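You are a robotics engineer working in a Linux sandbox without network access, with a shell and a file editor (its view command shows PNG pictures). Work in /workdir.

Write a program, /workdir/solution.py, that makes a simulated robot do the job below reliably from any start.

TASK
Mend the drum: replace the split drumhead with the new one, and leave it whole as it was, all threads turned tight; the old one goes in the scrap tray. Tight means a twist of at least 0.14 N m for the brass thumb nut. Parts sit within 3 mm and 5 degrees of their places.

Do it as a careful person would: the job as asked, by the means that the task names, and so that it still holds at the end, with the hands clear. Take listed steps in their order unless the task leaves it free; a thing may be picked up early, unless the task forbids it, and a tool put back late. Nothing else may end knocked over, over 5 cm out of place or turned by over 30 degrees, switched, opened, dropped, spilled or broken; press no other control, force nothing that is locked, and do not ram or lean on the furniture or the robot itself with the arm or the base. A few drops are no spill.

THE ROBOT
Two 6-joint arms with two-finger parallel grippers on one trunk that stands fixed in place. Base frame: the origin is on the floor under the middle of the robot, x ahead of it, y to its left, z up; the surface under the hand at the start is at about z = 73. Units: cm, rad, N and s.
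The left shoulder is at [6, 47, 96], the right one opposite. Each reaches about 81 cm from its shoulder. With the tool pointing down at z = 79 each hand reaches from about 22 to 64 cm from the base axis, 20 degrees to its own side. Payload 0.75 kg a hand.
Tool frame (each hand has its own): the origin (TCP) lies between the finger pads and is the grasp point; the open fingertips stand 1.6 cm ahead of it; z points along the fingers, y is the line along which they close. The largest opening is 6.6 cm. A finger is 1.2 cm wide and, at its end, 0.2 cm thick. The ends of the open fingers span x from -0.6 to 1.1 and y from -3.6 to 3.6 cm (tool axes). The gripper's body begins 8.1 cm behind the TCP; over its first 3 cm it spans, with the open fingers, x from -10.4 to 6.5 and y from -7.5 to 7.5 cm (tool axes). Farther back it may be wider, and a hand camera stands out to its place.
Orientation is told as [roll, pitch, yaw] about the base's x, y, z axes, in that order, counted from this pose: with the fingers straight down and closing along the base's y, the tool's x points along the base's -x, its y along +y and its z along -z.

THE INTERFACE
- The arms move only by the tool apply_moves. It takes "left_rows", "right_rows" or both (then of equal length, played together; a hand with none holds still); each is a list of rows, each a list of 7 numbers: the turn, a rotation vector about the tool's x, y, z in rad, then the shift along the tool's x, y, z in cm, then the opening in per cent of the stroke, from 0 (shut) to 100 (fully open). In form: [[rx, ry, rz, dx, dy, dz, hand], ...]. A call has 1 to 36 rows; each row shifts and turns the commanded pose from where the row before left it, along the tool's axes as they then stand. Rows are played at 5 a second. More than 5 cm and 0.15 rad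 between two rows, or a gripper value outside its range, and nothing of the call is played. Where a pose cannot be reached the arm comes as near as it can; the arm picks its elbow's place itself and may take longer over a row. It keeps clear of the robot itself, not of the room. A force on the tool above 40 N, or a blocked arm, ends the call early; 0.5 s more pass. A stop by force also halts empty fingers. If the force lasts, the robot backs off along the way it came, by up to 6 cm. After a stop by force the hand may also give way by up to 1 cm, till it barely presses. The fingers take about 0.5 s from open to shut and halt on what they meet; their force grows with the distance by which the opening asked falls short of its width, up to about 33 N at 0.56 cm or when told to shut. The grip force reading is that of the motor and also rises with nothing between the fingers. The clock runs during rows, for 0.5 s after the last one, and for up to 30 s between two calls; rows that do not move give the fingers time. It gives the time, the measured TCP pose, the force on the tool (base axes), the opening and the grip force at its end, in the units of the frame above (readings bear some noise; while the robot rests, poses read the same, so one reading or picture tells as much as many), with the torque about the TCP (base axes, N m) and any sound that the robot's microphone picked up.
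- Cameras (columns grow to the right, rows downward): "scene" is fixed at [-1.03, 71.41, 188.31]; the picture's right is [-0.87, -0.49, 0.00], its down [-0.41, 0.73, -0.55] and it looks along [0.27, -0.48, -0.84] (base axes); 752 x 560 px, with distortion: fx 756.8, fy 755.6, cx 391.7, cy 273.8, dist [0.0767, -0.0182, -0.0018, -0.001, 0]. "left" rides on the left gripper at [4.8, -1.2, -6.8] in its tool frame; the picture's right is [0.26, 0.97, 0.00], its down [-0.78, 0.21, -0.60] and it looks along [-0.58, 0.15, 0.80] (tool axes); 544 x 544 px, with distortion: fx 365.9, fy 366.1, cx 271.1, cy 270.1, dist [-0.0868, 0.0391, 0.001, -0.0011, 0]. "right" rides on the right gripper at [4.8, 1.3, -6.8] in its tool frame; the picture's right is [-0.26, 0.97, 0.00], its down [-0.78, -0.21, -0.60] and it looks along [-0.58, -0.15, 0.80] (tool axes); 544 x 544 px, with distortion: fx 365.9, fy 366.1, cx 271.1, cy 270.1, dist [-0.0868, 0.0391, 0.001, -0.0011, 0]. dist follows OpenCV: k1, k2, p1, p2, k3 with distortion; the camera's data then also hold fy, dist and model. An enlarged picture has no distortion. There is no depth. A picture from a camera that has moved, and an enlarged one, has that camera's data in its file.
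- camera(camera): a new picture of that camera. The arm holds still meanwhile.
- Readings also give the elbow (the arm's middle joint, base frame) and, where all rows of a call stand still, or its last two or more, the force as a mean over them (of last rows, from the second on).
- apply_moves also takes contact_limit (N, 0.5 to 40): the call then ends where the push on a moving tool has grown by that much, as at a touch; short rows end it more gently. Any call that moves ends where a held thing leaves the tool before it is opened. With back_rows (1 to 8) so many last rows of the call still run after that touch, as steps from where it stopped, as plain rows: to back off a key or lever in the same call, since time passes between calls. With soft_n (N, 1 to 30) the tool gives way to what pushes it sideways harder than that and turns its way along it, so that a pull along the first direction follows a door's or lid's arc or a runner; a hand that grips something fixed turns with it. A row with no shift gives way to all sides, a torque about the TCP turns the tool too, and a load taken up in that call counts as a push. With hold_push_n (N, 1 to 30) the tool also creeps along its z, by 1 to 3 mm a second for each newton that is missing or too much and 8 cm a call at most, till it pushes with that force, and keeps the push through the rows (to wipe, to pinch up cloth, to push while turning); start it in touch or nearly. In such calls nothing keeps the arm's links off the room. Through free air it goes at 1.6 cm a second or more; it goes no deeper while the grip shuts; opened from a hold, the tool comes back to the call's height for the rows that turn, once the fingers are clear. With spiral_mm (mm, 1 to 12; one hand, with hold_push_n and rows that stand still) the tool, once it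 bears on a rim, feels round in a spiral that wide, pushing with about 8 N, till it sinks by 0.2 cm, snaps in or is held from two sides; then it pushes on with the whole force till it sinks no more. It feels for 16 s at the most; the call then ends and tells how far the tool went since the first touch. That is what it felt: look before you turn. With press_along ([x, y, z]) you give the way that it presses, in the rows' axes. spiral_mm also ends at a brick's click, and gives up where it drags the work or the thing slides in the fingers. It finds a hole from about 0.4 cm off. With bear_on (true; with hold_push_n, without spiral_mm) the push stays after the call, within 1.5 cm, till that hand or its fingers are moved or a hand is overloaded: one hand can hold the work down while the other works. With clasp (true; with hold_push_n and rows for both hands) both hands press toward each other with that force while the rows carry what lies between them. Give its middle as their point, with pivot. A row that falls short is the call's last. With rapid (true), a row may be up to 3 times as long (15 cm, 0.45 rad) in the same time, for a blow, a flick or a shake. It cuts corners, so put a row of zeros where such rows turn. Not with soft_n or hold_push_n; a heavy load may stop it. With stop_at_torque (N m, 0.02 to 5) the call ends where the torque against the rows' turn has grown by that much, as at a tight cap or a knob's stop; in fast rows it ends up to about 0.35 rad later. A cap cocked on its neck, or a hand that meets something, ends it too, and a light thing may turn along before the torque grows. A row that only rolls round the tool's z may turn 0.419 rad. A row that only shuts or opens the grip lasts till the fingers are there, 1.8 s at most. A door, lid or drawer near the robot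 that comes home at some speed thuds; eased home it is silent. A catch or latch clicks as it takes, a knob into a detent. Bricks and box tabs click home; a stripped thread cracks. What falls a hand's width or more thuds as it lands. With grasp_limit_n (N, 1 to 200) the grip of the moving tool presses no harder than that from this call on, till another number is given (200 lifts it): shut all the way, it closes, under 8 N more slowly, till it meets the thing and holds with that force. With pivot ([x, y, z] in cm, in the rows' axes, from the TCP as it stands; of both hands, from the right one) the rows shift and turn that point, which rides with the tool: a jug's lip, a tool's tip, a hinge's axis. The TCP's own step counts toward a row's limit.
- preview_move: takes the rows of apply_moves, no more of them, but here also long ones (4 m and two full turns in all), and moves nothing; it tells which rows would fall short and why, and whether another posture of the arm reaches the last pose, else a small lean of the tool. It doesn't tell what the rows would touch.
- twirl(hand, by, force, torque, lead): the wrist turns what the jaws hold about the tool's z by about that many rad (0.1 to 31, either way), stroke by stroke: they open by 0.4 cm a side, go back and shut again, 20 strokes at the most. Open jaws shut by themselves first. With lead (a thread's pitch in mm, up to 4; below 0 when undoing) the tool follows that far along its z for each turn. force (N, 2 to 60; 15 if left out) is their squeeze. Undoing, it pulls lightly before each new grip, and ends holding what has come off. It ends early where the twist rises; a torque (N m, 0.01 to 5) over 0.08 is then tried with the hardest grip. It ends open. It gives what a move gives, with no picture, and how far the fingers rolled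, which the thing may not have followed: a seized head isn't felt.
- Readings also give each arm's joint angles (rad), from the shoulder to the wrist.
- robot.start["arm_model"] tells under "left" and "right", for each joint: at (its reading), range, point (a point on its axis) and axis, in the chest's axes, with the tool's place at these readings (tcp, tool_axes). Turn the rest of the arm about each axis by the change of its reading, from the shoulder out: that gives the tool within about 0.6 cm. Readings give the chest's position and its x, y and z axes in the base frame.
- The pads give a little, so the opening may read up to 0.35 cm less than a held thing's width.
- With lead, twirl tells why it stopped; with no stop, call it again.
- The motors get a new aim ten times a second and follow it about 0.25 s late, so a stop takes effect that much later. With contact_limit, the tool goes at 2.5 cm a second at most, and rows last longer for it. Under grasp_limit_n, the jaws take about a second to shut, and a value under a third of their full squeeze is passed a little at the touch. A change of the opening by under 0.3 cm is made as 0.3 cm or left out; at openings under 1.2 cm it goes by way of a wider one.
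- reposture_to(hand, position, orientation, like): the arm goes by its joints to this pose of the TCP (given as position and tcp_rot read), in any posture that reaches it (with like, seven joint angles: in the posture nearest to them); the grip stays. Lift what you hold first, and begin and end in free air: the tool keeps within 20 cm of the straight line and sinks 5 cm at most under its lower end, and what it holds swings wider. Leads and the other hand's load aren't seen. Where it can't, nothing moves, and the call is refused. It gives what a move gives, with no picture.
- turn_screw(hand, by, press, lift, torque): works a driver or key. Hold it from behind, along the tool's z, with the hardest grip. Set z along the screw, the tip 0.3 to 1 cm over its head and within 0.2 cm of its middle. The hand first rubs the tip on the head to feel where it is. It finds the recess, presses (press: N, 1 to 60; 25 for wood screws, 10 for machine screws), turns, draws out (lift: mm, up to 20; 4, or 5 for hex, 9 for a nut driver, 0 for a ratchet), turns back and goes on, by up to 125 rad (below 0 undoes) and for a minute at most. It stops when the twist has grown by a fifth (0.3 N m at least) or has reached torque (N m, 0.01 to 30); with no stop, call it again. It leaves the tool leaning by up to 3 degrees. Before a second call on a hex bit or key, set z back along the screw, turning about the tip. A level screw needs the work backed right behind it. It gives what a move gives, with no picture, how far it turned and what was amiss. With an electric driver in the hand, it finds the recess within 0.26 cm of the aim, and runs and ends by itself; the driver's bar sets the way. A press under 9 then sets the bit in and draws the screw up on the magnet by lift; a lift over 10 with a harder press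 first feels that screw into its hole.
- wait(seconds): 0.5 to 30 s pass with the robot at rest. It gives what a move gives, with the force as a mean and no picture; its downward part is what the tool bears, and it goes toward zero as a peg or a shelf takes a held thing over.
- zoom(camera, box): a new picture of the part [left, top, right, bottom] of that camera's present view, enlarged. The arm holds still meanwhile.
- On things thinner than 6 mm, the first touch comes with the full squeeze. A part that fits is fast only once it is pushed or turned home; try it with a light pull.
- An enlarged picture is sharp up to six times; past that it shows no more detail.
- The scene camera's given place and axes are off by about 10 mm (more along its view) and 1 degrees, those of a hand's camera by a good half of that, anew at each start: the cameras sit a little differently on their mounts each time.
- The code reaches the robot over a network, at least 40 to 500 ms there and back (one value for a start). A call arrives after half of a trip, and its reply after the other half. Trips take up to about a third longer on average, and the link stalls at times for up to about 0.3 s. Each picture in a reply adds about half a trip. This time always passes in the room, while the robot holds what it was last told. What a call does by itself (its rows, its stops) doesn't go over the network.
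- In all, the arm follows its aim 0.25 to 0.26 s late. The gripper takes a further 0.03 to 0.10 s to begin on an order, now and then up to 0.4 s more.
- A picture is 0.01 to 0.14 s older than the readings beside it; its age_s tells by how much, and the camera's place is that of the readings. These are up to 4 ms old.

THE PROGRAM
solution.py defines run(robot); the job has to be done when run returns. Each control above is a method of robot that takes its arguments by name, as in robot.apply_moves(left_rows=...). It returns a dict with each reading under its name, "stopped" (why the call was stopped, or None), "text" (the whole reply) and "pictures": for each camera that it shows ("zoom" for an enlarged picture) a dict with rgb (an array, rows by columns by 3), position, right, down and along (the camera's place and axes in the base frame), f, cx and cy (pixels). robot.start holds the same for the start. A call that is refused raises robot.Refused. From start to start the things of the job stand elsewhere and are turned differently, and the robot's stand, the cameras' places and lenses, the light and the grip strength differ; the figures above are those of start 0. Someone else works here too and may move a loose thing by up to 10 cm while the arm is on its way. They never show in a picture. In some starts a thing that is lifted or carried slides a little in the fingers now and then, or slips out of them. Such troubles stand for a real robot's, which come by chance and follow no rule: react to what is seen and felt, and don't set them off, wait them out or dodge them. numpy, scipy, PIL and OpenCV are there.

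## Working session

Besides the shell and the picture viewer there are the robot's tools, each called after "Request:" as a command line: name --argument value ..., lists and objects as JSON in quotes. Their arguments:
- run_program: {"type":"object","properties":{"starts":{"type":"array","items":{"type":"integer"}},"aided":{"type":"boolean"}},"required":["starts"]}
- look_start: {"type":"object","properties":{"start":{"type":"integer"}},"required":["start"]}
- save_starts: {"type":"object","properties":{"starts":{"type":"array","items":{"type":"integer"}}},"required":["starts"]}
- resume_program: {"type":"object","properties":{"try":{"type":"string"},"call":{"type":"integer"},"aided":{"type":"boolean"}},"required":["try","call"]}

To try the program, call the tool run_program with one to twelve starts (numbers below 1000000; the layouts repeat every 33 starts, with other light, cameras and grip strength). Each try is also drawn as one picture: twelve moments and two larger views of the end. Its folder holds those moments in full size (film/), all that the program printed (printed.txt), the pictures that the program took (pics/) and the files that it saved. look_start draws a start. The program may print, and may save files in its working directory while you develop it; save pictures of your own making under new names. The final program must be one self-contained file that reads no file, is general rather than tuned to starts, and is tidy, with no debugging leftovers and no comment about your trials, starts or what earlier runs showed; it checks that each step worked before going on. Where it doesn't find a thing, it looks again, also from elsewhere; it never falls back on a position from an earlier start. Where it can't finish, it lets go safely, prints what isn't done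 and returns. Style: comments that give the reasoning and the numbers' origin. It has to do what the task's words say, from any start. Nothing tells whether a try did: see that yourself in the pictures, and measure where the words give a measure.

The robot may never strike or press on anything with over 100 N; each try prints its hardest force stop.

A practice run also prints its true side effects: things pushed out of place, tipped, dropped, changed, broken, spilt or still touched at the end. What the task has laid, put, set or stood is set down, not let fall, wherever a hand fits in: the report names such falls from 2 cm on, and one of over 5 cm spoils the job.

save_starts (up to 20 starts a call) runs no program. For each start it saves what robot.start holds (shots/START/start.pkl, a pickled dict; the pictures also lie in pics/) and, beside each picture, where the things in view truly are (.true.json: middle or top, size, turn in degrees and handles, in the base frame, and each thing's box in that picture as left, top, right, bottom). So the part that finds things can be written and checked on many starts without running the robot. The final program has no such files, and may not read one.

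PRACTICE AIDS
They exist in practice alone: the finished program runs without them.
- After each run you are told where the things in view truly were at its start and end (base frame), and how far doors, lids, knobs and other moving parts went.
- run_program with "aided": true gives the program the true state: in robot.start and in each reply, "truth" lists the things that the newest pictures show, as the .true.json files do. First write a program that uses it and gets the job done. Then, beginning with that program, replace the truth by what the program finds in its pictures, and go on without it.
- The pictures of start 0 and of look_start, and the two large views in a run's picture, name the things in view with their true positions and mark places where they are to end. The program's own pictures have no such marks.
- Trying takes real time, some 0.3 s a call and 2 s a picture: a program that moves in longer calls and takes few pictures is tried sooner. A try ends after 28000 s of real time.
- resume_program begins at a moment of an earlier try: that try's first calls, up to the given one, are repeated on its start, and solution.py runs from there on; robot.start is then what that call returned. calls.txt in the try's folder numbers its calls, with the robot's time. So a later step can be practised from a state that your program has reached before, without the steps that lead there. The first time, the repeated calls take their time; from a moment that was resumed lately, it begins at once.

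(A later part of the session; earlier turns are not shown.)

```bash
cd /workdir && grep -v "settled\|^cal\|^go \|jerk\|^run \|   nut " runs/058_start51/log.txt | sed -n '/put the nuts back/,$p' | sed 's/in tool \[[^]]*\]//' | cut -c1-170 | head -64; echo; grep -H "locate drum" runs/05[78]_start*/log.txt | awk '{v=$NF; gsub(/\]/,"",v); if (v=="") {v=$(NF-1)}; if (v>0.6||v<-0.6) print}' | cut -c1-140
```

```text
######## put the nuts back 1359.9
[131] locate drum 0.82 245 [ 0.013  0.014  0.062 -0.003 -0.001 -0.   ]
#### nut on 1 right 1362.3
[132] close 0.81 109 [-0.017  0.027  0.004  0.     0.     0.   ]
[133] close 0.91 109 [ 0.012 -0.019  0.014  0.     0.001 -0.   ]
fetched 2.04 [43.3, -57.3, 77.1] y155.0 t0
[134] held [0.89, 0.9] 109 [0.207 0.    2.331] -> [ 0.122 -0.007  2.343]
[135] held [0.82, 0.82] 109 [ 0.122 -0.007  2.343] -> [ 0.127 -0.009  2.327]
[136] ear 0.96 73 [ 0.193 -0.083 -0.089 -0.    -0.    -0.005]
[137] stud 0.61 28 [-0.095  0.015 -0.   ]
sunk right [0. 0.] [-0.075  0.109] h [0.657 0.657] [ 0.127 -0.009  2.327]
[138] close 0.69 61 [ 0.149  0.053  0.003  0.    -0.     0.   ]
on? [-0.145 -0.051  0.559] [40.8, -5.5, 80.1] y-49.0 t0  [35.6, -14.6, 76.2] y-90.0 t0
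[139] close 0.98 59 [ 0.111  0.281  0.036 -0.001  0.001  0.001]
on? [-0.113 -0.291  0.458] [40.7, -5.4, 80.0] y54.0 t0  [35.6, -14.4, 76.2] y-90.0 t0
[140] close 0.8 220 [ 0.032 -0.368  0.004 -0.003  0.     0.01 ]
[141] close 0.88 316 [ 0.167  0.094  0.031 -0.002  0.003  0.005]
[142] close 0.8 222 [-0.178  0.024 -0.007 -0.001  0.002 -0.033]
[143] close 0.9 311 [ 0.12   0.091  0.059 -0.002  0.003  0.001]
[144] close 0.77 224 [-0.136 -0.115 -0.006 -0.001  0.001 -0.002]
[145] close 0.88 305 [ 0.141  0.118  0.03  -0.002  0.002 -0.   ]
[146] close 0.82 227 [-0.159 -0.061 -0.032 -0.002  0.001 -0.001]
[147] close 0.88 323 [ 0.107  0.137  0.044 -0.001  0.    -0.001]
[148] close 0.82 222 [-0.116 -0.072 -0.007 -0.001  0.001  0.   ]
[149] close 0.88 310 [ 0.142  0.122  0.041 -0.001  0.001 -0.   ]
[150] close 0.81 227 [-0.17  -0.289 -0.029 -0.002  0.    -0.011]
[151] close 0.89 317 [ 0.118  0.156  0.027 -0.001 -0.    -0.001]
== checkpoint 731 t 1512.8 nut 1 on
[152] locate drum 0.83 293 [-0.295 -0.276  0.03  -0.005  0.     0.001]
#### nut on 0 right 1515.2
[153] close 0.87 110 [ 0.027  0.015 -0.033  0.     0.001  0.   ]
[154] close 0.94 109 [ 0.019 -0.006  0.002  0.     0.001  0.   ]
fetched 2.05 [37.6, -55.7, 77.2] y157.0 t0
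[155] held [0.91, 0.86] 109 [0.121 0.    2.353] -> [ 0.139 -0.009  2.354]
[156] held [0.87, 0.86] 109 [ 0.139 -0.009  2.354] -> [ 0.142 -0.005  2.326]
[157] ear 0.94 72 [ 0.168 -0.013  0.054  0.     0.     0.061]
[158] stud 0.64 28 [ 0.183 -0.216 -0.   ]
   call 749 apply_moves | stopped in row 2 (right hand): it sank and bears again, or is held from two sides; the commanded pose is now the measured one | the right tool w
sunk right [0. 0.] [ 0.044 -0.082] h [ 0.985 -0.841] [ 0.142 -0.005  2.326]
[159] held [0.84, 0.86] 108 [ 0.142 -0.005  2.326] -> [0.271 0.023 2.213]
[160] ear 0.89 73 [ 0.359  0.457  0.016  0.    -0.     0.108]
[161] stud 0.68 28 [ 0.138 -0.177  0.   ]
   call 757 apply_moves | stopped in row 2 (right hand): it sank and bears again, or is held from two sides; the commanded pose is now the measured one | the right tool w
sunk right [0. 0.] [ 0.026 -0.021] h [ 1.089 -1.697] [0.271 0.023 2.213]
[162] held [0.83, 0.8] 108 [0.271 0.023 2.213] -> [0.299 0.035 2.208]
[163] ear 0.59 73 [ 0.278  0.406 -0.013 -0.    -0.     0.176]
[164] locate drum 0.89 167 [ 0.124 -1.179 -0.015 -0.009  0.005  0.212]
[165] held [0.81, 0.81] 108 [0.299 0.035 2.208] -> [0.284 0.032 2.223]
[166] ear 0.97 73 [ 0.169 -0.063  0.048  0.    -0.     0.005]
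[167] stud 1.0 28 [-0.024  0.013  0.   ]
   call 772 apply_moves | stopped in row 2 (right hand): it sank and bears again, or is held from two sides; the commanded pose is now the measured one | the right tool w
sunk right [-0.12  0.  ] [-0.051  0.057] h [ 1.118 -0.022] [0.284 0.032 2.223]
[168] held [0.78, 0.8] 108 [0.284 0.032 2.223] -> [0.324 0.036 2.173]
[169] ear 0.92 64 [ 0.225  0.542  0.04   0.    -0.     0.093]
[170] stud 0.46 28 [ 0.142 -0.267 -0.   ]
   call 782 apply_moves | None | the right tool went since the first touch: [0.04, 0.44, -0.52]
sunk right [0.   0.15] [ 0.031 -0.079] h [1.186 0.608] [0.324 0.036 2.173]
[171] close 0.26 86 [ 0.673 -3.13  -0.004 -0.    -0.001  0.24 ]
on? None [46.5, -12.4, 80.1] y-61.0 t0  [37.7, -18.1, 76.2] y-57.0 t0
[172] held [0.56, 0.54] 109 [0.324 0.036 2.173] -> [0.021 0.068 2.42 ]
[173] locate drum 0.85 175 [-0.197 -0.733 -0.043 -0.001 -0.006  0.264]
[174] held [0.5, 0.51] 109 [0.324 0.036 2.173] -> [0.302 0.057 2.124]
set down [ 0.124 -0.122  0.109] [-4.9  1.1  8.2]
[175] close 0.33 109 [ 0.617 -0.416 -0.036  0.    -0.     0.   ]

runs/057_start33/log.txt:[60] locate drum 0.93 335 [-0.228  0.022  0.008 -0.001  0.    -0.007]
runs/057_start33/log.txt:[97] locate drum 0.93 244 [-0.585  0.121 -0.096  0.002  0.005 -0.037]
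runs/057_start33/log.txt:[103] locate drum 0.92 154 [ 0.09   0.116 -0.188 -0.005 -0.002 -0.007]
runs/057_start33/log.txt:[120] locate drum 0.93 242 [ 0.011 -0.014 -0.017 -0.004 -0.002 -0.002]
runs/057_start33/log.txt:[157] locate drum 0.71 301 [ 1.393 -0.102 -0.083 -0.003 -0.003 -0.058]
runs/057_start33/log.txt:[158] locate drum 0.85 363 [ 1.256 -0.233  0.069 -0.02   0.004 -0.058]
runs/057_start33/log.txt:[159] locate drum 0.84 291 [ 0.09  -0.078  0.159 -0.037 -0.002 -0.005]
runs/057_start33/log.txt:[165] locate drum 0.68 306 [ 0.749  0.175 -0.059  0.002  0.004 -0.101]
runs/057_start33/log.txt:[166] locate drum 0.86 362 [ 0.679 -0.13   0.094 -0.024  0.008 -0.099]
runs/057_start33/log.txt:[168] locate drum 0.85 361 [ 0.02   0.043  0.051 -0.019  0.005 -0.001]
runs/057_start33/log.txt:[172] locate drum 0.68 316 [ 1.467 -0.131 -0.043 -0.002 -0.002 -0.093]
runs/057_start33/log.txt:[173] locate drum 0.84 366 [ 1.375 -0.337  0.051 -0.021  0.004 -0.093]
runs/057_start33/log.txt:[175] locate drum 0.86 363 [-0.028  0.054  0.076 -0.019  0.005 -0.001]
runs/057_start33/log.txt:[179] locate drum 0.79 287 [-0.317  1.06   0.27  -0.023  0.    -0.011]
runs/057_start33/log.txt:[180] locate drum 0.82 294 [-0.042 -0.065  0.244 -0.029  0.002 -0.001]
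runs/057_start33/log.txt:[195] locate drum 0.69 359 [-0.124 -0.271 -0.062 -0.006 -0.006 -0.064]
runs/057_start33/log.txt:[196] locate drum 0.83 399 [-0.228 -0.364  0.027 -0.016 -0.001 -0.066]
runs/057_start33/log.txt:[212] locate drum 0.76 244 [ 1.668 -2.483 -0.035 -0.004 -0.005 -0.345]
runs/057_start33/log.txt:[222] locate drum 0.81 397 [ 1.512 -1.156 -0.006 -0.008 -0.005 -0.138]
runs/057_start33/log.txt:[234] locate drum 0.74 236 [ 2.013 -2.28  -0.177 -0.     0.    -0.331]
runs/057_start33/log.txt:[242] locate drum 0.76 395 [ 1.052 -0.619  0.127 -0.021 -0.005 -0.118]
runs/057_start33/log.txt:[256] locate drum 0.78 367 [ 0.004  0.042  0.142 -0.023 -0.007 -0.002]
runs/057_start33/log.txt:[258] locate drum 0.8 335 [-0.026 -0.002  0.243 -0.025  0.007  1.05 ]
runs/057_start33/log.txt:[277] locate drum 0.75 335 [-0.048  0.072  0.256 -0.011  0.007  1.048]
runs/057_start33/log.txt:[293] locate drum 0.82 336 [ 0.056 -0.768  0.257 -0.014  0.021 -0.058]
runs/057_start33/log.txt:[294] locate drum 0.81 336 [-0.004  0.015  0.234 -0.014  0.021 -0.001]
runs/057_start33/log.txt:[314] locate drum 0.82 333 [-0.059  0.003  0.251 -0.014  0.022 -0.001]
runs/057_start34/log.txt:[96] locate drum 0.91 267 [ 0.001  0.025 -0.088  0.003 -0.001 -0.001]
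runs/057_start34/log.txt:[120] locate drum 0.85 262 [ 0.011 -0.004 -0.025  0.    -0.001 -0.001]
runs/057_start34/log.txt:[143] locate drum 0.81 293 [-0.056  0.386 -0.035  0.002 -0.005 -0.048]
runs/057_start34/log.txt:[172] locate drum 0.85 366 [-0.188 -0.154  0.008  0.003  0.002 -0.006]
runs/057_start34/log.txt:[187] locate drum 0.82 398 [-0.062 -0.048 -0.073  0.004  0.003 -0.025]
runs/057_start34/log.txt:[202] locate drum 0.86 421 [-0.149 -0.315 -0.045  0.006  0.001 -0.013]
runs/057_start34/log.txt:[203] locate drum 0.83 424 [-0.028 -0.007 -0.074  0.004  0.001 -0.002]
runs/057_start34/log.txt:[206] locate drum 0.82 416 [ 0.195 -0.541 -0.04  -0.    -0.008 -0.056]
runs/057_start34/log.txt:[207] locate drum 0.83 421 [-0.01   0.036 -0.079 -0.    -0.007 -0.001]
runs/057_start34/log.txt:[235] locate drum 0.81 461 [ 0.251 -0.773 -0.09   0.003 -0.003 -0.058]
runs/057_start34/log.txt:[240] locate drum 0.82 482 [ 0.21   2.291 -0.058 -0.003 -0.003 -0.255]
runs/057_start34/log.txt:[244] locate drum 0.86 451 [ 1.816 -0.922 -0.116 -0.002  0.    -0.269]
runs/057_start34/log.txt:[248] locate drum 0.84 433 [ 1.242  0.425 -0.069 -0.003  0.001 -0.142]
runs/057_start34/log.txt:[249] locate drum 0.82 430 [ 0.022 -0.01  -0.104 -0.004 -0.    -0.002]
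runs/057_start34/log.txt:[251] locate drum 0.8 442 [ 0.189 -0.16  -0.111 -0.003 -0.009 -0.026]
runs/057_start35/log.txt:[73] locate drum 0.14 276 [ 7.916  2.293  0.006  0.001  0.    -0.475]
runs/057_start35/log.txt:[76] locate drum 0.81 213 [-10.19  -24.292  -0.079  -0.003  -0.005  -0.284]
runs/057_start35/log.txt:[86] locate drum 0.93 293 [-0.013  0.02   0.044 -0.007 -0.001 -0.001]
runs/057_start36/log.txt:[103] locate drum 0.92 252 [-0.332 -0.053 -0.147  0.002  0.003 -0.034]
runs/057_start36/log.txt:[109] locate drum 0.93 164 [ 0.166 -0.064 -0.198 -0.006 -0.003 -0.001]
runs/057_start36/log.txt:[114] locate drum 0.89 259 [-0.474 -0.373 -0.126  0.001  0.001 -0.008]
runs/057_start36/log.txt:[138] locate drum 0.83 132 [-0.002  0.048  0.03  -0.002 -0.002 -0.005]
runs/057_start36/log.txt:[166] locate drum 0.86 281 [-0.341  0.295  0.019 -0.003  0.001 -0.063]
runs/057_start36/log.txt:[168] locate drum 0.89 270 [-0.031  0.047  0.008  0.001  0.002 -0.002]
runs/057_start36/log.txt:[202] locate drum 0.86 374 [-0.044  0.152 -0.09  -0.005  0.003 -0.015]
runs/057_start36/log.txt:[218] locate drum 0.89 415 [-0.132  0.245 -0.09  -0.007  0.003 -0.018]
runs/057_start36/log.txt:[220] locate drum 0.87 418 [-0.004 -0.013 -0.085 -0.007  0.003 -0.001]
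runs/057_start36/log.txt:[222] locate drum 0.87 373 [-0.002 -0.051 -0.069  0.002 -0.003 -0.016]
runs/057_start36/log.txt:[223] locate drum 0.88 372 [-0.042 -0.006 -0.049  0.002 -0.003 -0.001]
runs/057_start36/log.txt:[237] locate drum 0.89 404 [-0.063 -0.035 -0.055 -0.001 -0.002 -0.012]
runs/057_start36/log.txt:[252] locate drum 0.91 459 [-0.215 -0.35  -0.059 -0.    -0.003 -0.023]
runs/057_start36/log.txt:[253] locate drum 0.89 462 [ 0.021 -0.018 -0.068 -0.    -0.003 -0.001]
runs/057_start36/log.txt:[257] locate drum 0.91 457 [-0.281 -0.013 -0.064 -0.    -0.002 -0.071]
runs/057_start36/log.txt:[261] locate drum 0.89 488 [ 0.246  0.164 -0.05  -0.001 -0.002 -0.058]
runs/057_start36/log.txt:[265] locate drum 0.88 334 [-5.216 -9.584 -0.09  -0.006 -0.002 -0.025]
runs/057_start36/log.txt:[273] locate drum 0.89 444 [ 1.336 -0.677 -0.058  0.002  0.002 -0.139]
runs/057_start36/log.txt:[277] locate drum 0.89 444 [ 0.621  3.99  -0.04   0.002  0.004 -0.445]
runs/057_start36/log.txt:[278] locate drum 0.88 421 [-0.017 -0.019 -0.03  -0.003  0.003 -0.001]
runs/057_start36/log.txt:[280] locate drum 0.89 463 [ 0.348  0.008 -0.067 -0.001 -0.005 -0.033]
runs/057_start37/log.txt:[87] locate drum 0.94 278 [-0.031 -0.032 -0.051  0.001 -0.003 -0.016]
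runs/057_start37/log.txt:[125] locate drum 0.87 317 [-0.356 -0.063 -0.034  0.001 -0.007 -0.011]
runs/057_start37/log.txt:[137] locate drum 0.88 313 [-0.005  0.03  -0.079  0.006 -0.005 -0.001]
runs/057_start37/log.txt:[147] locate drum 0.87 309 [-0.008 -0.015 -0.062  0.006 -0.005 -0.001]
runs/057_start37/log.txt:[163] locate drum 0.86 340 [ 0.379  0.239 -0.028  0.012 -0.008 -0.093]
runs/057_start37/log.txt:[172] locate drum 0.85 340 [ 0.341 -0.147 -0.03   0.013 -0.005 -0.015]
runs/057_start37/log.txt:[176] locate drum 0.86 351 [ 0.341 -0.255 -0.032  0.01  -0.007 -0.026]
runs/057_start37/log.txt:[177] locate drum 0.86 347 [-0.009  0.03  -0.061  0.011 -0.007 -0.001]
runs/057_start38/log.txt:[92] locate drum 0.92 272 [ 0.011 -0.05  -0.036  0.     0.    -0.017]
runs/057_start38/log.txt:[107] locate drum 0.89 276 [ 0.507 -0.224 -0.048 -0.005 -0.001 -0.004]
runs/057_start38/log.txt:[111] locate drum 0.86 269 [ 0.078  0.012 -0.014  0.003  0.    -0.003]
runs/057_start38/log.txt:[160] locate drum 0.86 382 [ 0.016 -0.042 -0.013  0.013  0.003 -0.001]
runs/057_start38/log.txt:[182] locate drum 0.85 382 [ 0.101  0.227 -0.12   0.001 -0.011 -0.008]
runs/057_start38/log.txt:[198] locate drum 0.85 393 [ 0.007  0.185 -0.142  0.001 -0.013 -0.007]
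runs/057_start38/log.txt:[219] locate drum 0.85 439 [-1.747  1.464 -0.094  0.    -0.006 -0.212]
runs/057_start38/log.txt:[223] locate drum 0.91 477 [ 0.598  0.815 -0.064 -0.004 -0.009 -0.124]
runs/057_start38/log.txt:[227] locate drum 0.88 485 [ 1.47   1.008 -0.058 -0.004 -0.007 -0.204]
runs/057_start38/log.txt:[231] locate drum 0.88 452 [-0.665 -3.866 -0.038 -0.004 -0.005 -0.404]
runs/057_start38/log.txt:[235] locate drum 0.86 439 [-2.434 -0.762 -0.097  0.    -0.003 -0.255]
runs/057_start38/log.txt:[243] locate drum 0.87 505 [-0.068  0.529 -0.09   0.001 -0.001 -0.068]
runs/057_start39/log.txt:[76] locate drum 0.92 296 [-0.192  0.665 -0.032 -0.003 -0.001 -0.064]
runs/057_start39/log.txt:[79] locate drum 0.89 296 [ 0.322 -0.042 -0.073 -0.007 -0.001 -0.028]
runs/057_start39/log.txt:[95] locate drum 0.89 260 [-0.066 -0.028 -0.024 -0.003 -0.002 -0.001]
runs/057_start39/log.txt:[97] locate drum 0.89 268 [-0.19  -0.328 -0.004 -0.004 -0.    -0.026]
runs/057_start39/log.txt:[134] locate drum 0.81 303 [-0.647 -0.345  0.026 -0.003 -0.002 -0.017]
runs/057_start39/log.txt:[152] locate drum 0.86 350 [-0.493 -0.127  0.057 -0.002  0.008 -0.008]
runs/057_start39/log.txt:[167] locate drum 0.8 376 [-8.55  16.836 -0.159 -0.011 -0.009  2.894]
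runs/057_start39/log.txt:[176] locate drum 0.84 345 [-1.344 -0.648 -0.097 -0.011  0.006 -0.155]
runs/057_start39/log.txt:[200] locate drum 0.78 371 [-0.159  0.078  0.037 -0.006  0.012 -0.003]
runs/057_start39/log.txt:[206] locate drum 0.79 372 [-0.005  0.008  0.052 -0.007  0.011 -0.002]
runs/057_start39/log.txt:[221] locate drum 0.76 406 [-0.278 -0.222 -0.068 -0.002 -0.002 -0.019]
runs/057_start39/log.txt:[245] locate drum 0.75 456 [-0.022  0.012 -0.094 -0.003 -0.005 -0.002]
runs/057_start40/log.txt:[63] locate drum 0.92 312 [ 0.108  0.041 -0.066  0.006  0.005 -0.033]
runs/057_start40/log.txt:[97] locate drum 0.91 255 [ 0.469  0.014 -0.079 -0.002 -0.003 -0.028]
runs/057_start40/log.txt:[108] locate drum 0.89 244 [ 2.271  1.929 -0.059  0.003 -0.003 -0.006]
runs/057_start40/log.txt:[112] locate drum 0.9 265 [ 0.045 -0.094 -0.039  0.007  0.004 -0.002]
runs/057_start40/log.txt:[127] locate drum 0.88 280 [ 0.056 -0.149 -0.051  0.004  0.    -0.003]
runs/057_start40/log.txt:[142] locate drum 0.81 299 [ 0.634 -0.762 -0.025  0.008 -0.002 -0.068]
runs/057_start40/log.txt:[157] locate drum 0.84 302 [-0.065  0.085 -0.032  0.006  0.012 -0.022]
runs/057_start40/log.txt:[173] locate drum 0.87 327 [-0.652  1.566  0.026  0.007  0.011 -0.024]
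runs/057_start40/log.txt:[174] locate drum 0.91 331 [-0.01   0.065  0.019  0.01   0.012 -0.003]
runs/057_start40/log.txt:[178] locate drum 0.9 372 [ 0.346 -0.005 -0.033  0.011  0.008 -0.045]
runs/057_start40/log.txt:[179] locate drum 0.9 377 [ 0.013 -0.022 -0.028  0.01   0.007 -0.001]
runs/057_start40/log.txt:[189] locate drum 0.28 297 [-13.522   6.589  -0.151   0.008  -0.003  -0.069]
runs/057_start40/log.txt:[199] locate drum 0.9 390 [-0.51   0.258 -0.039  0.002  0.005 -0.059]
< truncated lines 177-291 >
...2.627 -0.058  0.003 -0.005 -0.289]
runs/058_start48/log.txt:[255] locate drum 0.91 455 [-0.522 -0.176 -0.026  0.001 -0.005 -0.064]
runs/058_start48/log.txt:[259] locate drum 0.92 455 [-0.049  0.089 -0.023  0.003 -0.004 -0.007]
runs/058_start48/log.txt:[263] locate drum 0.91 442 [-0.204 -0.304 -0.045  0.005 -0.002 -0.021]
runs/058_start48/log.txt:[267] locate drum 0.91 435 [-0.101  0.024  0.011  0.005 -0.001 -0.029]
runs/058_start48/log.txt:[271] locate drum 0.88 434 [-0.215 -0.821 -0.001  0.005 -0.002 -0.085]
runs/058_start49/log.txt:[63] locate drum 0.95 277 [ 0.024  0.032  0.017  0.001  0.001 -0.014]
runs/058_start49/log.txt:[64] locate drum 0.95 274 [ 0.004 -0.019  0.065 -0.     0.003 -0.001]
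runs/058_start49/log.txt:[66] locate drum 0.93 316 [-0.019  0.289  0.018 -0.001  0.004 -0.042]
runs/058_start49/log.txt:[124] locate drum 0.67 235 [-1.361 -1.667  0.325 -0.043  0.012 -0.042]
runs/058_start49/log.txt:[125] locate drum 0.55 234 [-0.935 -0.806  0.22  -0.019 -0.035 -0.235]
runs/058_start49/log.txt:[129] locate drum 0.53 225 [-0.419  0.196  0.306 -0.008  0.009 -0.026]
runs/058_start49/log.txt:[130] locate drum 0.88 284 [ 0.131  0.218  1.126 -0.019  0.008 -0.001]
runs/058_start49/log.txt:[138] locate drum 0.91 233 [-0.001  0.136  0.351  0.03  -0.029 -0.005]
runs/058_start49/log.txt:[140] locate drum 0.91 239 [ 0.019  0.097  0.216  0.023 -0.009 -0.004]
runs/058_start50/log.txt:[64] locate drum 0.94 312 [-0.018 -0.019 -0.004  0.002 -0.001 -0.001]
runs/058_start50/log.txt:[66] locate drum 0.93 330 [ 0.131 -0.089 -0.015  0.005  0.005 -0.019]
runs/058_start50/log.txt:[102] locate drum 0.92 264 [ 0.007 -0.013 -0.032  0.003 -0.    -0.001]
runs/058_start50/log.txt:[117] locate drum 0.9 256 [ 0.565 -0.338 -0.062 -0.003  0.001 -0.013]
runs/058_start50/log.txt:[122] locate drum 0.89 264 [-0.073 -0.023  0.275  0.007  0.035 -0.008]
runs/058_start50/log.txt:[124] locate drum 0.86 258 [ 0.018  0.005  0.27   0.004  0.023 -0.002]
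runs/058_start50/log.txt:[128] locate drum 0.89 270 [-0.043 -0.02  -0.096 -0.002 -0.001 -0.007]
runs/058_start50/log.txt:[199] locate drum 0.82 319 [-0.091 -0.133  0.034  0.008 -0.002 -0.023]
runs/058_start50/log.txt:[226] locate drum 0.88 353 [ 0.669 -0.26  -0.027  0.017 -0.008 -0.056]
runs/058_start50/log.txt:[252] locate drum 0.87 379 [ 0.019 -0.249 -0.017  0.015 -0.006 -0.039]
runs/058_start50/log.txt:[263] locate drum 0.86 472 [ 7.747  0.653 -0.003  0.002 -0.008  0.839]
runs/058_start50/log.txt:[264] locate drum 0.88 400 [-0.043 -0.012 -0.02  -0.005 -0.006 -0.001]
runs/058_start50/log.txt:[276] locate drum 0.87 408 [ 0.007  0.006  0.016 -0.005 -0.007 -0.011]
runs/058_start50/log.txt:[277] locate drum 0.85 426 [ 0.006 -0.037 -0.042 -0.004 -0.006 -0.001]
runs/058_start50/log.txt:[297] locate drum 0.89 436 [-0.536 -2.195 -0.091 -0.002 -0.015 -0.262]
runs/058_start50/log.txt:[301] locate drum 0.87 419 [ 0.791 -0.298 -0.091  0.001 -0.011 -0.132]
runs/058_start50/log.txt:[305] locate drum 0.84 433 [ 0.162  0.115 -0.07   0.006 -0.005 -0.008]
runs/058_start50/log.txt:[309] locate drum 0.86 440 [-0.602 -0.181 -0.048  0.006 -0.002 -0.046]
runs/058_start50/log.txt:[313] locate drum 0.87 457 [-0.105  0.053 -0.038  0.005 -0.004 -0.049]
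runs/058_start50/log.txt:[322] locate drum 0.88 487 [ 0.276  0.042 -0.06   0.007 -0.003 -0.019]
runs/058_start51/log.txt:[80] locate drum 0.89 290 [ 0.051 -0.393  0.014  0.003 -0.002 -0.023]
runs/058_start51/log.txt:[112] locate drum 0.87 261 [-0.142 -0.637 -0.067 -0.002 -0.    -0.005]
runs/058_start51/log.txt:[117] locate drum 0.86 241 [ 0.037  0.098  0.365  0.034  0.005 -0.002]
runs/058_start51/log.txt:[119] locate drum 0.85 241 [-0.027 -0.052  0.386  0.024  0.003 -0.003]
runs/058_start51/log.txt:[123] locate drum 0.84 257 [ 0.052  0.026 -0.048 -0.004  0.002 -0.008]
runs/058_start51/log.txt:[184] locate drum 0.83 247 [ 0.012  0.016 -0.021  0.002  0.    -0.001]
runs/058_start51/log.txt:[193] locate drum 0.84 222 [-0.01  -0.013  0.006 -0.002 -0.005  1.05 ]
runs/058_start51/log.txt:[239] locate drum 0.83 327 [-0.113 -0.116  0.03  -0.001  0.003 -0.005]
runs/058_start51/log.txt:[279] locate drum 0.79 398 [-0.146 -0.302 -0.049  0.002 -0.006 -0.006]
runs/058_start51/log.txt:[290] locate drum 0.73 274 [ 0.162 -1.762 -0.095  0.012  0.002 -0.275]
runs/058_start51/log.txt:[294] locate drum 0.78 250 [-0.009 -0.021 -0.188  0.009 -0.002 -0.002]
runs/058_start51/log.txt:[325] locate drum 0.8 435 [-1.068 -0.88  -0.089  0.002 -0.004 -0.139]
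runs/058_start51/log.txt:[329] locate drum 0.78 440 [-0.427  0.097 -0.107  0.004 -0.003 -0.067]
runs/058_start51/log.txt:[334] locate drum 0.8 441 [ 0.284 -1.158 -0.088  0.003 -0.004 -0.113]
runs/058_start51/log.txt:[338] locate drum 0.77 469 [-0.284  0.668 -0.045  0.002 -0.    -0.119]
runs/058_start51/log.txt:[342] locate drum 0.8 454 [ 0.191 -0.117 -0.038  0.004 -0.    -0.004]
runs/058_start51/log.txt:[350] locate drum 0.79 443 [ 1.265 -1.056 -0.096  0.004 -0.002 -0.177]
runs/058_start52/log.txt:[62] locate drum 0.93 332 [ 0.009 -0.129  0.053 -0.002  0.005 -0.009]
runs/058_start52/log.txt:[97] locate drum 0.93 240 [ 0.217  0.128 -0.058 -0.002 -0.002 -0.001]
runs/058_start52/log.txt:[98] locate drum 0.94 250 [ 0.014  0.018 -0.062 -0.001 -0.003 -0.001]
runs/058_start52/log.txt:[101] locate drum 0.87 224 [-0.355 -0.043 -0.07   0.004  0.005 -0.033]
runs/058_start52/log.txt:[107] locate drum 0.92 159 [ 0.206  0.057 -0.184 -0.007 -0.004 -0.002]
runs/058_start52/log.txt:[112] locate drum 0.89 268 [-0.749 -0.352 -0.075  0.001  0.002 -0.004]
runs/058_start52/log.txt:[116] locate drum 0.89 249 [ 0.139 -0.076  0.307  0.017 -0.039 -0.001]
runs/058_start52/log.txt:[137] locate drum 0.9 292 [ 0.451 -0.04  -0.057 -0.005  0.001 -0.018]
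runs/058_start52/log.txt:[139] locate drum 0.88 290 [ 0.001  0.026 -0.061 -0.004  0.001 -0.001]
runs/058_start52/log.txt:[166] locate drum 0.9 332 [-1.785  1.438 -0.01  -0.007  0.006 -0.252]
runs/058_start52/log.txt:[185] locate drum 0.87 342 [ 0.023  0.032 -0.048 -0.009 -0.003 -0.009]
runs/058_start52/log.txt:[187] locate drum 0.87 344 [-0.036  0.013 -0.033 -0.008 -0.002 -0.001]
runs/058_start52/log.txt:[251] locate drum 0.92 483 [-0.03  -0.066 -0.017  0.002 -0.004 -0.007]
runs/058_start52/log.txt:[252] locate drum 0.92 480 [ 0.003  0.001 -0.018  0.003 -0.004 -0.001]
runs/058_start52/log.txt:[257] locate drum 0.89 435 [ 0.008 -1.414 -0.026  0.002 -0.007 -0.222]
runs/058_start52/log.txt:[265] locate drum 0.9 456 [-0.912 -0.177 -0.029  0.003 -0.003 -0.104]
runs/058_start52/log.txt:[269] locate drum 0.9 433 [ 0.708 -0.684 -0.046  0.004 -0.002 -0.139]
runs/058_start52/log.txt:[271] locate drum 0.9 430 [-0.036 -0.023 -0.034  0.005 -0.002 -0.001]
runs/058_start52/log.txt:[277] locate drum 0.87 388 [ 0.522  0.603 -0.016  0.002 -0.004 -0.067]
runs/058_start52/log.txt:[282] locate drum 0.93 439 [-0.969  0.982 -0.041  0.003 -0.005 -0.177]
runs/058_start53/log.txt:[101] locate drum 0.93 270 [-0.08  -0.199 -0.055  0.001 -0.001 -0.036]
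runs/058_start53/log.txt:[117] locate drum 0.89 276 [ 0.339 -0.159 -0.091 -0.001  0.002 -0.006]
runs/058_start53/log.txt:[121] locate drum 0.88 279 [ 0.006 -0.005 -0.096 -0.002  0.001 -0.003]
runs/058_start53/log.txt:[125] locate drum 0.9 271 [-0.117  0.039  0.298  0.015  0.034 -0.012]
runs/058_start53/log.txt:[146] locate drum 0.87 299 [ 0.096 -0.136 -0.016  0.001 -0.001 -0.018]
runs/058_start53/log.txt:[156] locate drum 0.88 192 [-0.048 -0.142 -0.053 -0.002  0.01  -0.142]
runs/058_start53/log.txt:[196] locate drum 0.9 371 [-0.064 -0.09  -0.007  0.005  0.003 -0.004]
runs/058_start53/log.txt:[222] locate drum 0.85 432 [-0.005 -0.002 -0.045 -0.    -0.004 -0.001]
runs/058_start53/log.txt:[243] locate drum 0.85 469 [-0.334  0.113 -0.102 -0.006 -0.004 -0.007]
runs/058_start53/log.txt:[273] locate drum 0.84 505 [ 0.199 -0.584 -0.072 -0.003 -0.003 -0.055]
runs/058_start53/log.txt:[277] locate drum 0.85 496 [-0.204  0.222 -0.072 -0.002 -0.003 -0.029]
runs/058_start53/log.txt:[281] locate drum 0.85 504 [-0.24   0.069 -0.06  -0.002 -0.002 -0.035]
runs/058_start53/log.txt:[286] locate drum 0.85 478 [ 2.575 -2.27  -0.058 -0.001 -0.004 -0.395]
runs/058_start53/log.txt:[290] locate drum 0.88 447 [-1.242 -0.751 -0.096  0.004 -0.007 -0.171]
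runs/058_start53/log.txt:[294] locate drum 0.86 464 [-0.048 -0.095 -0.083  0.005 -0.008 -0.027]
runs/058_start53/log.txt:[298] locate drum 0.87 467 [-0.337  0.156 -0.077 -0.018  0.006  3.098]
runs/058_start53/log.txt:[302] locate drum 0.89 468 [-0.073  0.155 -0.007 -0.007  0.006 -0.022]
runs/058_start53/log.txt:[306] locate drum 0.84 428 [ 0.897  5.084 -0.056 -0.002  0.005 -0.502]
runs/058_start53/log.txt:[309] locate drum 0.89 505 [-0.36   0.133 -0.047 -0.005  0.004 -0.039]
runs/058_start54/log.txt:[76] locate drum 0.93 312 [-0.103  0.081 -0.015 -0.002 -0.001 -0.003]
runs/058_start54/log.txt:[97] locate drum 0.92 262 [-0.046  0.047 -0.015 -0.004 -0.001 -0.002]
runs/058_start54/log.txt:[115] locate drum 0.9 262 [ 0.037  0.004  0.016 -0.009 -0.004 -0.009]
runs/058_start54/log.txt:[137] locate drum 0.86 302 [ 0.057  0.298 -0.003 -0.005  0.001 -0.022]
runs/058_start54/log.txt:[148] locate drum 0.5 327 [10.42  -8.852  0.046 -0.005 -0.003  1.49 ]
runs/058_start54/log.txt:[149] locate drum 0.79 258 [11.536 -9.998  0.01  -0.007 -0.003  1.556]
runs/058_start54/log.txt:[162] locate drum 0.86 328 [ 0.108  0.622  0.069 -0.009  0.008 -0.076]
runs/058_start54/log.txt:[166] locate drum 0.88 303 [-0.204  0.137  0.02  -0.001 -0.007 -0.014]
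runs/058_start54/log.txt:[207] locate drum 0.9 380 [ 0.024 -0.092 -0.011  0.002 -0.003 -0.025]
runs/058_start54/log.txt:[218] locate drum 0.83 199 [-6.263  8.809 -0.057  0.003 -0.008  1.006]
runs/058_start54/log.txt:[219] locate drum 0.78 398 [-0.088 -0.065 -0.137 -0.001 -0.008 -0.001]
runs/058_start54/log.txt:[224] locate drum 0.82 415 [-0.012 -0.018 -0.08  -0.006 -0.016 -0.001]
runs/058_start54/log.txt:[254] locate drum 0.87 424 [-0.143  0.027 -0.111  0.    -0.004 -0.005]
runs/058_start54/log.txt:[268] locate drum 0.91 428 [-0.266  0.002 -0.054  0.001 -0.007 -0.011]
runs/058_start54/log.txt:[278] locate drum 0.87 453 [-0.276 -0.035 -0.086  0.004  0.001 -0.002]
runs/058_start54/log.txt:[282] locate drum 0.88 427 [ 0.722  0.375 -0.085  0.005  0.    -0.102]
runs/058_start54/log.txt:[291] locate drum 0.88 426 [-2.342  2.006 -0.078  0.004 -0.005 -0.287]
runs/058_start54/log.txt:[295] locate drum 0.88 465 [-0.032 -1.114 -0.063  0.003 -0.004 -0.161]
runs/058_start54/log.txt:[299] locate drum 0.89 500 [ 0.217 -0.089 -0.064  0.003 -0.006 -0.026]
runs/058_start54/log.txt:[302] locate drum 0.88 443 [ 0.082 -0.208 -0.028  0.001 -0.007 -0.015]
runs/058_start55/log.txt:[98] locate drum 0.93 251 [-0.072 -0.231 -0.027  0.003  0.    -0.013]
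runs/058_start55/log.txt:[122] locate drum 0.91 263 [-0.146  0.296  0.42   0.044  0.016 -0.002]
runs/058_start55/log.txt:[123] locate drum 0.9 263 [-0.043  0.29   0.377  0.044  0.017 -0.005]
runs/058_start55/log.txt:[124] locate drum 0.88 260 [ 0.024 -0.127  0.44   0.027  0.009 -0.002]
runs/058_start55/log.txt:[128] locate drum 0.89 265 [-0.198 -0.055 -0.066 -0.005  0.001 -0.008]
runs/058_start55/log.txt:[152] locate drum 0.87 296 [-0.033 -0.302 -0.01   0.003  0.003 -0.008]
runs/058_start55/log.txt:[187] locate drum 0.84 339 [ 0.022  0.067 -0.114  0.004 -0.01  -0.002]
runs/058_start55/log.txt:[220] locate drum 0.85 378 [ 1.73   0.724  0.023  0.012 -0.004 -0.192]
runs/058_start55/log.txt:[236] locate drum 0.84 511 [14.404  4.222  0.    -0.006 -0.003  1.459]
runs/058_start55/log.txt:[249] locate drum 0.85 400 [-1.611  0.922  0.019  0.     0.    -0.177]
runs/058_start55/log.txt:[253] locate drum 0.88 470 [-0.088  0.091 -0.051  0.003  0.002 -0.018]
runs/058_start55/log.txt:[260] locate drum 0.88 449 [-0.024 -0.022 -0.021  0.003  0.001 -0.001]
runs/058_start55/log.txt:[287] locate drum 0.81 430 [-1.564 -0.681 -0.027 -0.001 -0.002 -0.189]
runs/058_start55/log.txt:[293] locate drum 0.82 467 [-0.209 -0.212 -0.022 -0.    -0.004 -0.042]
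runs/058_start55/log.txt:[303] locate drum 0.91 408 [ 4.18   2.178  0.011  0.007 -0.004 -0.423]
runs/058_start55/log.txt:[308] locate drum 0.85 425 [-0.019  0.021 -0.045  0.012  0.004 -0.001]
runs/058_start55/log.txt:[311] locate drum 0.89 486 [-0.021  0.013  0.026  0.009 -0.004 -0.015]
runs/058_start55/log.txt:[315] locate drum 0.88 489 [-0.189  0.197  0.041  0.009 -0.003 -0.083]
runs/058_start55/log.txt:[319] locate drum 0.9 389 [ 4.998 -8.729  0.066  0.005 -0.008 -0.056]
runs/058_start55/log.txt:[323] locate drum 0.88 436 [-0.132 -0.043  0.013  0.012 -0.004 -0.036]
runs/058_start55/log.txt:[327] locate drum 0.88 451 [-0.159 -0.277 -0.01   0.013 -0.004 -0.024]
runs/058_start56/log.txt:[61] locate drum 0.91 309 [ 0.017  0.013 -0.093  0.003 -0.001 -0.004]
runs/058_start56/log.txt:[62] locate drum 0.9 321 [-0.053 -0.13   0.043  0.004  0.    -0.004]
runs/058_start56/log.txt:[97] locate drum 0.91 265 [ 0.001  0.021 -0.03   0.     0.002 -0.003]
runs/058_start56/log.txt:[106] locate drum 0.89 161 [-0.057 -0.086 -0.213  0.005 -0.001 -0.002]
runs/058_start56/log.txt:[115] locate drum 0.88 250 [ 0.137 -0.135  0.006 -0.007 -0.001 -0.002]
runs/058_start56/log.txt:[121] locate drum 0.84 261 [-0.019 -0.01  -0.     0.     0.001 -0.002]
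runs/058_start56/log.txt:[136] locate drum 0.84 151 [ 0.378  2.985  0.086 -0.002 -0.001 -0.339]
runs/058_start56/log.txt:[154] locate drum 0.87 305 [ 0.001 -0.195  0.011  0.001  0.001 -0.012]
runs/058_start56/log.txt:[192] locate drum 0.79 352 [ 0.066  0.041  0.025  0.004 -0.011 -0.002]
runs/058_start56/log.txt:[215] locate drum 0.83 408 [-0.615 -3.87  -0.057 -0.004 -0.004 -0.314]
runs/058_start56/log.txt:[246] locate drum 0.85 387 [ 0.195 -0.076 -0.007  0.008  0.001 -0.036]
runs/058_start56/log.txt:[247] locate drum 0.86 384 [ 0.052 -0.045 -0.042  0.007  0.002 -0.003]
runs/058_start56/log.txt:[250] locate drum 0.82 395 [ 0.304 -0.446  0.     0.003 -0.004 -0.059]
runs/058_start56/log.txt:[251] locate drum 0.84 394 [ 0.006 -0.05  -0.092  0.003 -0.005 -0.001]
runs/058_start56/log.txt:[261] locate drum 0.85 544 [10.077  3.756 -0.004  0.004  0.     1.233]
runs/058_start56/log.txt:[262] locate drum 0.84 445 [-0.031 -0.012 -0.077  0.002  0.002 -0.001]
runs/058_start56/log.txt:[283] locate drum 0.85 456 [ 0.231  1.897 -0.005 -0.006 -0.003 -0.204]
runs/058_start56/log.txt:[288] locate drum 0.9 442 [-2.579 -1.051  0.074 -0.009 -0.007 -0.296]
runs/058_start56/log.txt:[293] locate drum 0.88 434 [-0.058  0.086 -0.103 -0.01  -0.011 -0.035]
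runs/058_start56/log.txt:[297] locate drum 0.86 419 [-0.487 -0.75  -0.07  -0.012 -0.009 -0.112]
runs/058_start56/log.txt:[305] locate drum 0.89 487 [ 0.559 -0.164 -0.047 -0.006 -0.005 -0.105]
runs/058_start56/log.txt:[309] locate drum 0.89 442 [ 2.704 -2.494 -0.038 -0.002 -0.007 -0.414]
runs/058_start56/log.txt:[313] locate drum 0.85 493 [ 0.205 -0.299  0.002 -0.001 -0.001 -0.047]
runs/058_start56/log.txt:[318] locate drum 0.86 513 [ 0.311  0.244 -0.068 -0.003  0.001 -0.082]
runs/058_start56/log.txt:[321] locate drum 0.83 442 [ 0.093 -0.361 -0.038 -0.002 -0.004 -0.052]
```

```bash
cd /workdir && grep "^bring\|^shift\|^make room\|checkpoint.*STEP" runs/058_start46/log.txt | sed 's/np.float64//g' | cut -c1-150; echo; grep -v "settled\|\] close \|^cal\|   nut \|^go " runs/058_start49/log.txt | sed -n '/put the hoop back/,$p' | cut -c1-230 | head -12; echo; grep -h "^seat [-0-9]" runs/05[78]_start*/log.txt | awk '{printf "%s ", $2}'; echo; grep -c "hoop caught" runs/05[78]_start*/log.txt | grep -v ":0"
```

```text
== checkpoint 44 t 96.5 STEP look over the table
bring ((178.04041134846008), (38.0), (-15.0), (0.2685291333126627)) [ 45.5   -13.323  73.   ] 0.41852913331267283
shift [-7.494  1.542  0.     0.     0.    -0.15 ] rum shell [44.9, -14.2, 76.2] y-67.0 t0
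shift [ 0.333  0.107  0.     0.     0.    -0.007] rum shell [37.2, -15.9, 76.2] y-76.0 t0
== checkpoint 453 t 807.4 STEP take the nuts off
== checkpoint 455 t 810.9 STEP make room for the hands
== checkpoint 468 t 831.8 STEP lift the hoop off
== checkpoint 502 t 905.1 STEP lay the split head in the scrap tray

######## put the hoop back 903.6
[113] locate drum 0.91 238 [-0.611 -0.131 -0.119 -0.001  0.001  0.005]
[114] locate hoop 0.97 214 [ 0.237 -0.13  -0.19  -0.006 -0.004  0.041]
wall left 0.18 [-0.123  0.1    0.145  0.002 -0.002  0.002]
lifted 0.18 drum hoop [55.7, 55.6, 78.9] y83.0 t1 ; rum shell [43.7, 4.7, 76.2] y22.0 t0
drum in 0.9 [-0.041  0.034  0.012  0.003  0.002  0.012]
[116] see hoop 0.95 0.85 [ 0.432 -0.237  2.34  -0.002 -0.018  0.045] [-0.003  0.009 -0.001  0.     0.    -0.   ] drum hoop [43.8, 5.1, 81.3] y25.0 t1 ; rum shell [43.7, 4.7, 76.2] y22.0 t0
lowered [-0.533 -0.285  1.449 -0.011  0.015 -0.006] [ 7.4 -8.2  0.3] drum hoop [44.2, 4.4, 80.3] y22.0 t0 ; rum shell [43.7, 4.7, 76.2] y22.0 t0 ;  drumhead [43.8, 4.8, 78.0] y-76.0 t0
lowered [-0.577 -0.256  1.494 -0.012  0.021 -0.004] [ 7.8 -8.9  1.7] drum hoop [44.1, 4.4, 80.4] y22.0 t0 ; rum shell [43.7, 4.7, 76.2] y22.0 t0 ;  drumhead [43.8, 4.8, 78.0] y-76.0 t0
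[117] see hoop 0.97 0.82 [ 0.257  0.175  2.215  0.006 -0.006 -0.007] [-0.013 -0.024  0.001  0.     0.    -0.002] drum hoop [43.5, 4.9, 81.2] y22.0 t1 ; rum shell [43.7, 4.7, 76.2] y22.0 t0
lowered [-0.591 -0.106  1.424 -0.004  0.018 -0.007] [ 7.9 -9.2 -1.2] drum hoop [44.1, 4.4, 80.4] y22.0 t1 ; rum shell [43.8, 4.6, 76.2] y22.0 t0 ;  drumhead [43.9, 4.7, 78.0] y-76.0 t0
lowered [-0.711 -0.159  1.409 -0.005  0.016 -0.013] [ 8.8 -9.3 -0.6] drum hoop [44.2, 4.3, 80.4] y22.0 t1 ; rum shell [43.8, 4.6, 76.2] y22.0 t0 ;  drumhead [43.9, 4.7, 78.0] y-76.0 t0

0.27 -0.05 0.4 -0.06 0.21 -0.08 0.27 -0.05 -0.01 0.28 -0.02 -0.04 0.41 0.36 0.27 -0.02 0.33 -0.04 0.36 -0.03 0.3 -0.02 0.34 -0.04 -0.04 0.72 1.02 1.04 0.37 0.3 0.29 0.39 0.31 0.29 0.34 -0.03 0.41 0.34 0.36 0.26 -0.02 0.34 -0.03 0.3 -0.05 0.02 0.45 0.42 0.38 0.0 0.28 0.01 
runs/057_start41/log.txt:1
runs/058_start49/log.txt:2
runs/058_start50/log.txt:1
runs/058_start51/log.txt:1
runs/058_start55/log.txt:1
```

```bash
cd /workdir && cat dev/build.py; grep -H "hoop caught" runs/05[78]_start*/log.txt; for f in runs/05[78]_start*/log.txt; do echo -n "$(grep -o 'see hoop\|^lowered' $f | tr -d '\n' | sed 's/see hoop/S/g; s/lowered/l/g') "; done; echo; grep -h "^lowered" runs/05[78]_start*/log.txt | sed 's/lowered \[//; s/\].*//' | awk '{printf "%.2f,%.2f,%.2f  ", $1,$2,$3}'
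```

```text
import sys,glob,base64,zlib,re
# usage: build.py [dev files...] [checkpoint.pkl]
src=''.join(open(f).read() for f in sorted(glob.glob('/workdir/parts/*.py')))
args=sys.argv[1:]
if args:
    ck=[a for a in args if a.endswith('.pkl')]
    src+=open('/workdir/dev/dbg.py').read()
    src+='\nCK = %r\n'%(base64.b64encode(zlib.compress(open(ck[0],'rb').read())) if ck else None)
    src+=''.join(open(a).read() for a in args if a.endswith('.py'))
else:
    src=''.join(l for l in src.splitlines(True) if not l.rstrip().endswith('#dbg'))
compile(src,'solution.py','exec')
open('/workdir/solution.py','w').write(src)
runs/057_start41/log.txt:== checkpoint 544 t 939.9 hoop caught
runs/058_start49/log.txt:== checkpoint 650 t 1089.3 hoop caught
runs/058_start49/log.txt:== checkpoint 722 t 1217.4 hoop caught
runs/058_start50/log.txt:== checkpoint 600 t 1146.2 hoop caught
runs/058_start51/log.txt:== checkpoint 584 t 1239.7 hoop caught
runs/058_start55/log.txt:== checkpoint 624 t 1192.8 hoop caught
Sl SllSllSl  Sl Sl Sl Sl Sl SlSl Sl Sl Sl   Sl Sl SllSllSllSllSllSl SlSl SlSl Sl SSl Sl SlSl Sl 
0.01,-0.18,0.72  0.34,0.61,1.68  0.26,0.52,1.61  0.15,0.61,1.63  0.25,0.59,1.59  -0.10,-0.05,0.62  -0.08,-0.14,0.63  0.13,0.01,0.69  -0.03,0.01,0.47  0.12,0.07,0.72  0.04,-0.07,0.52  0.02,-0.03,0.89  0.14,-0.07,0.89  -0.09,0.12,0.83  -0.04,-0.03,0.79  0.07,0.11,0.55  -0.24,0.10,0.70  0.03,0.03,0.67  -0.53,-0.28,1.45  -0.58,-0.26,1.49  -0.59,-0.11,1.42  -0.71,-0.16,1.41  -0.36,-0.12,1.43  -0.36,-0.07,1.32  -0.17,-0.14,1.35  -0.31,-0.08,1.35  -0.66,-0.46,1.79  -0.36,-0.47,1.06  -0.23,0.07,0.72  0.18,-0.09,0.63  0.10,0.08,0.64  -0.06,0.08,0.61  0.05,-0.07,0.72  0.06,-0.14,0.64  0.09,-0.05,0.57  -0.03,0.12,0.45  -0.02,0.04,0.62  -0.12,0.16,0.83  -0.03,-0.03,0.62  
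```

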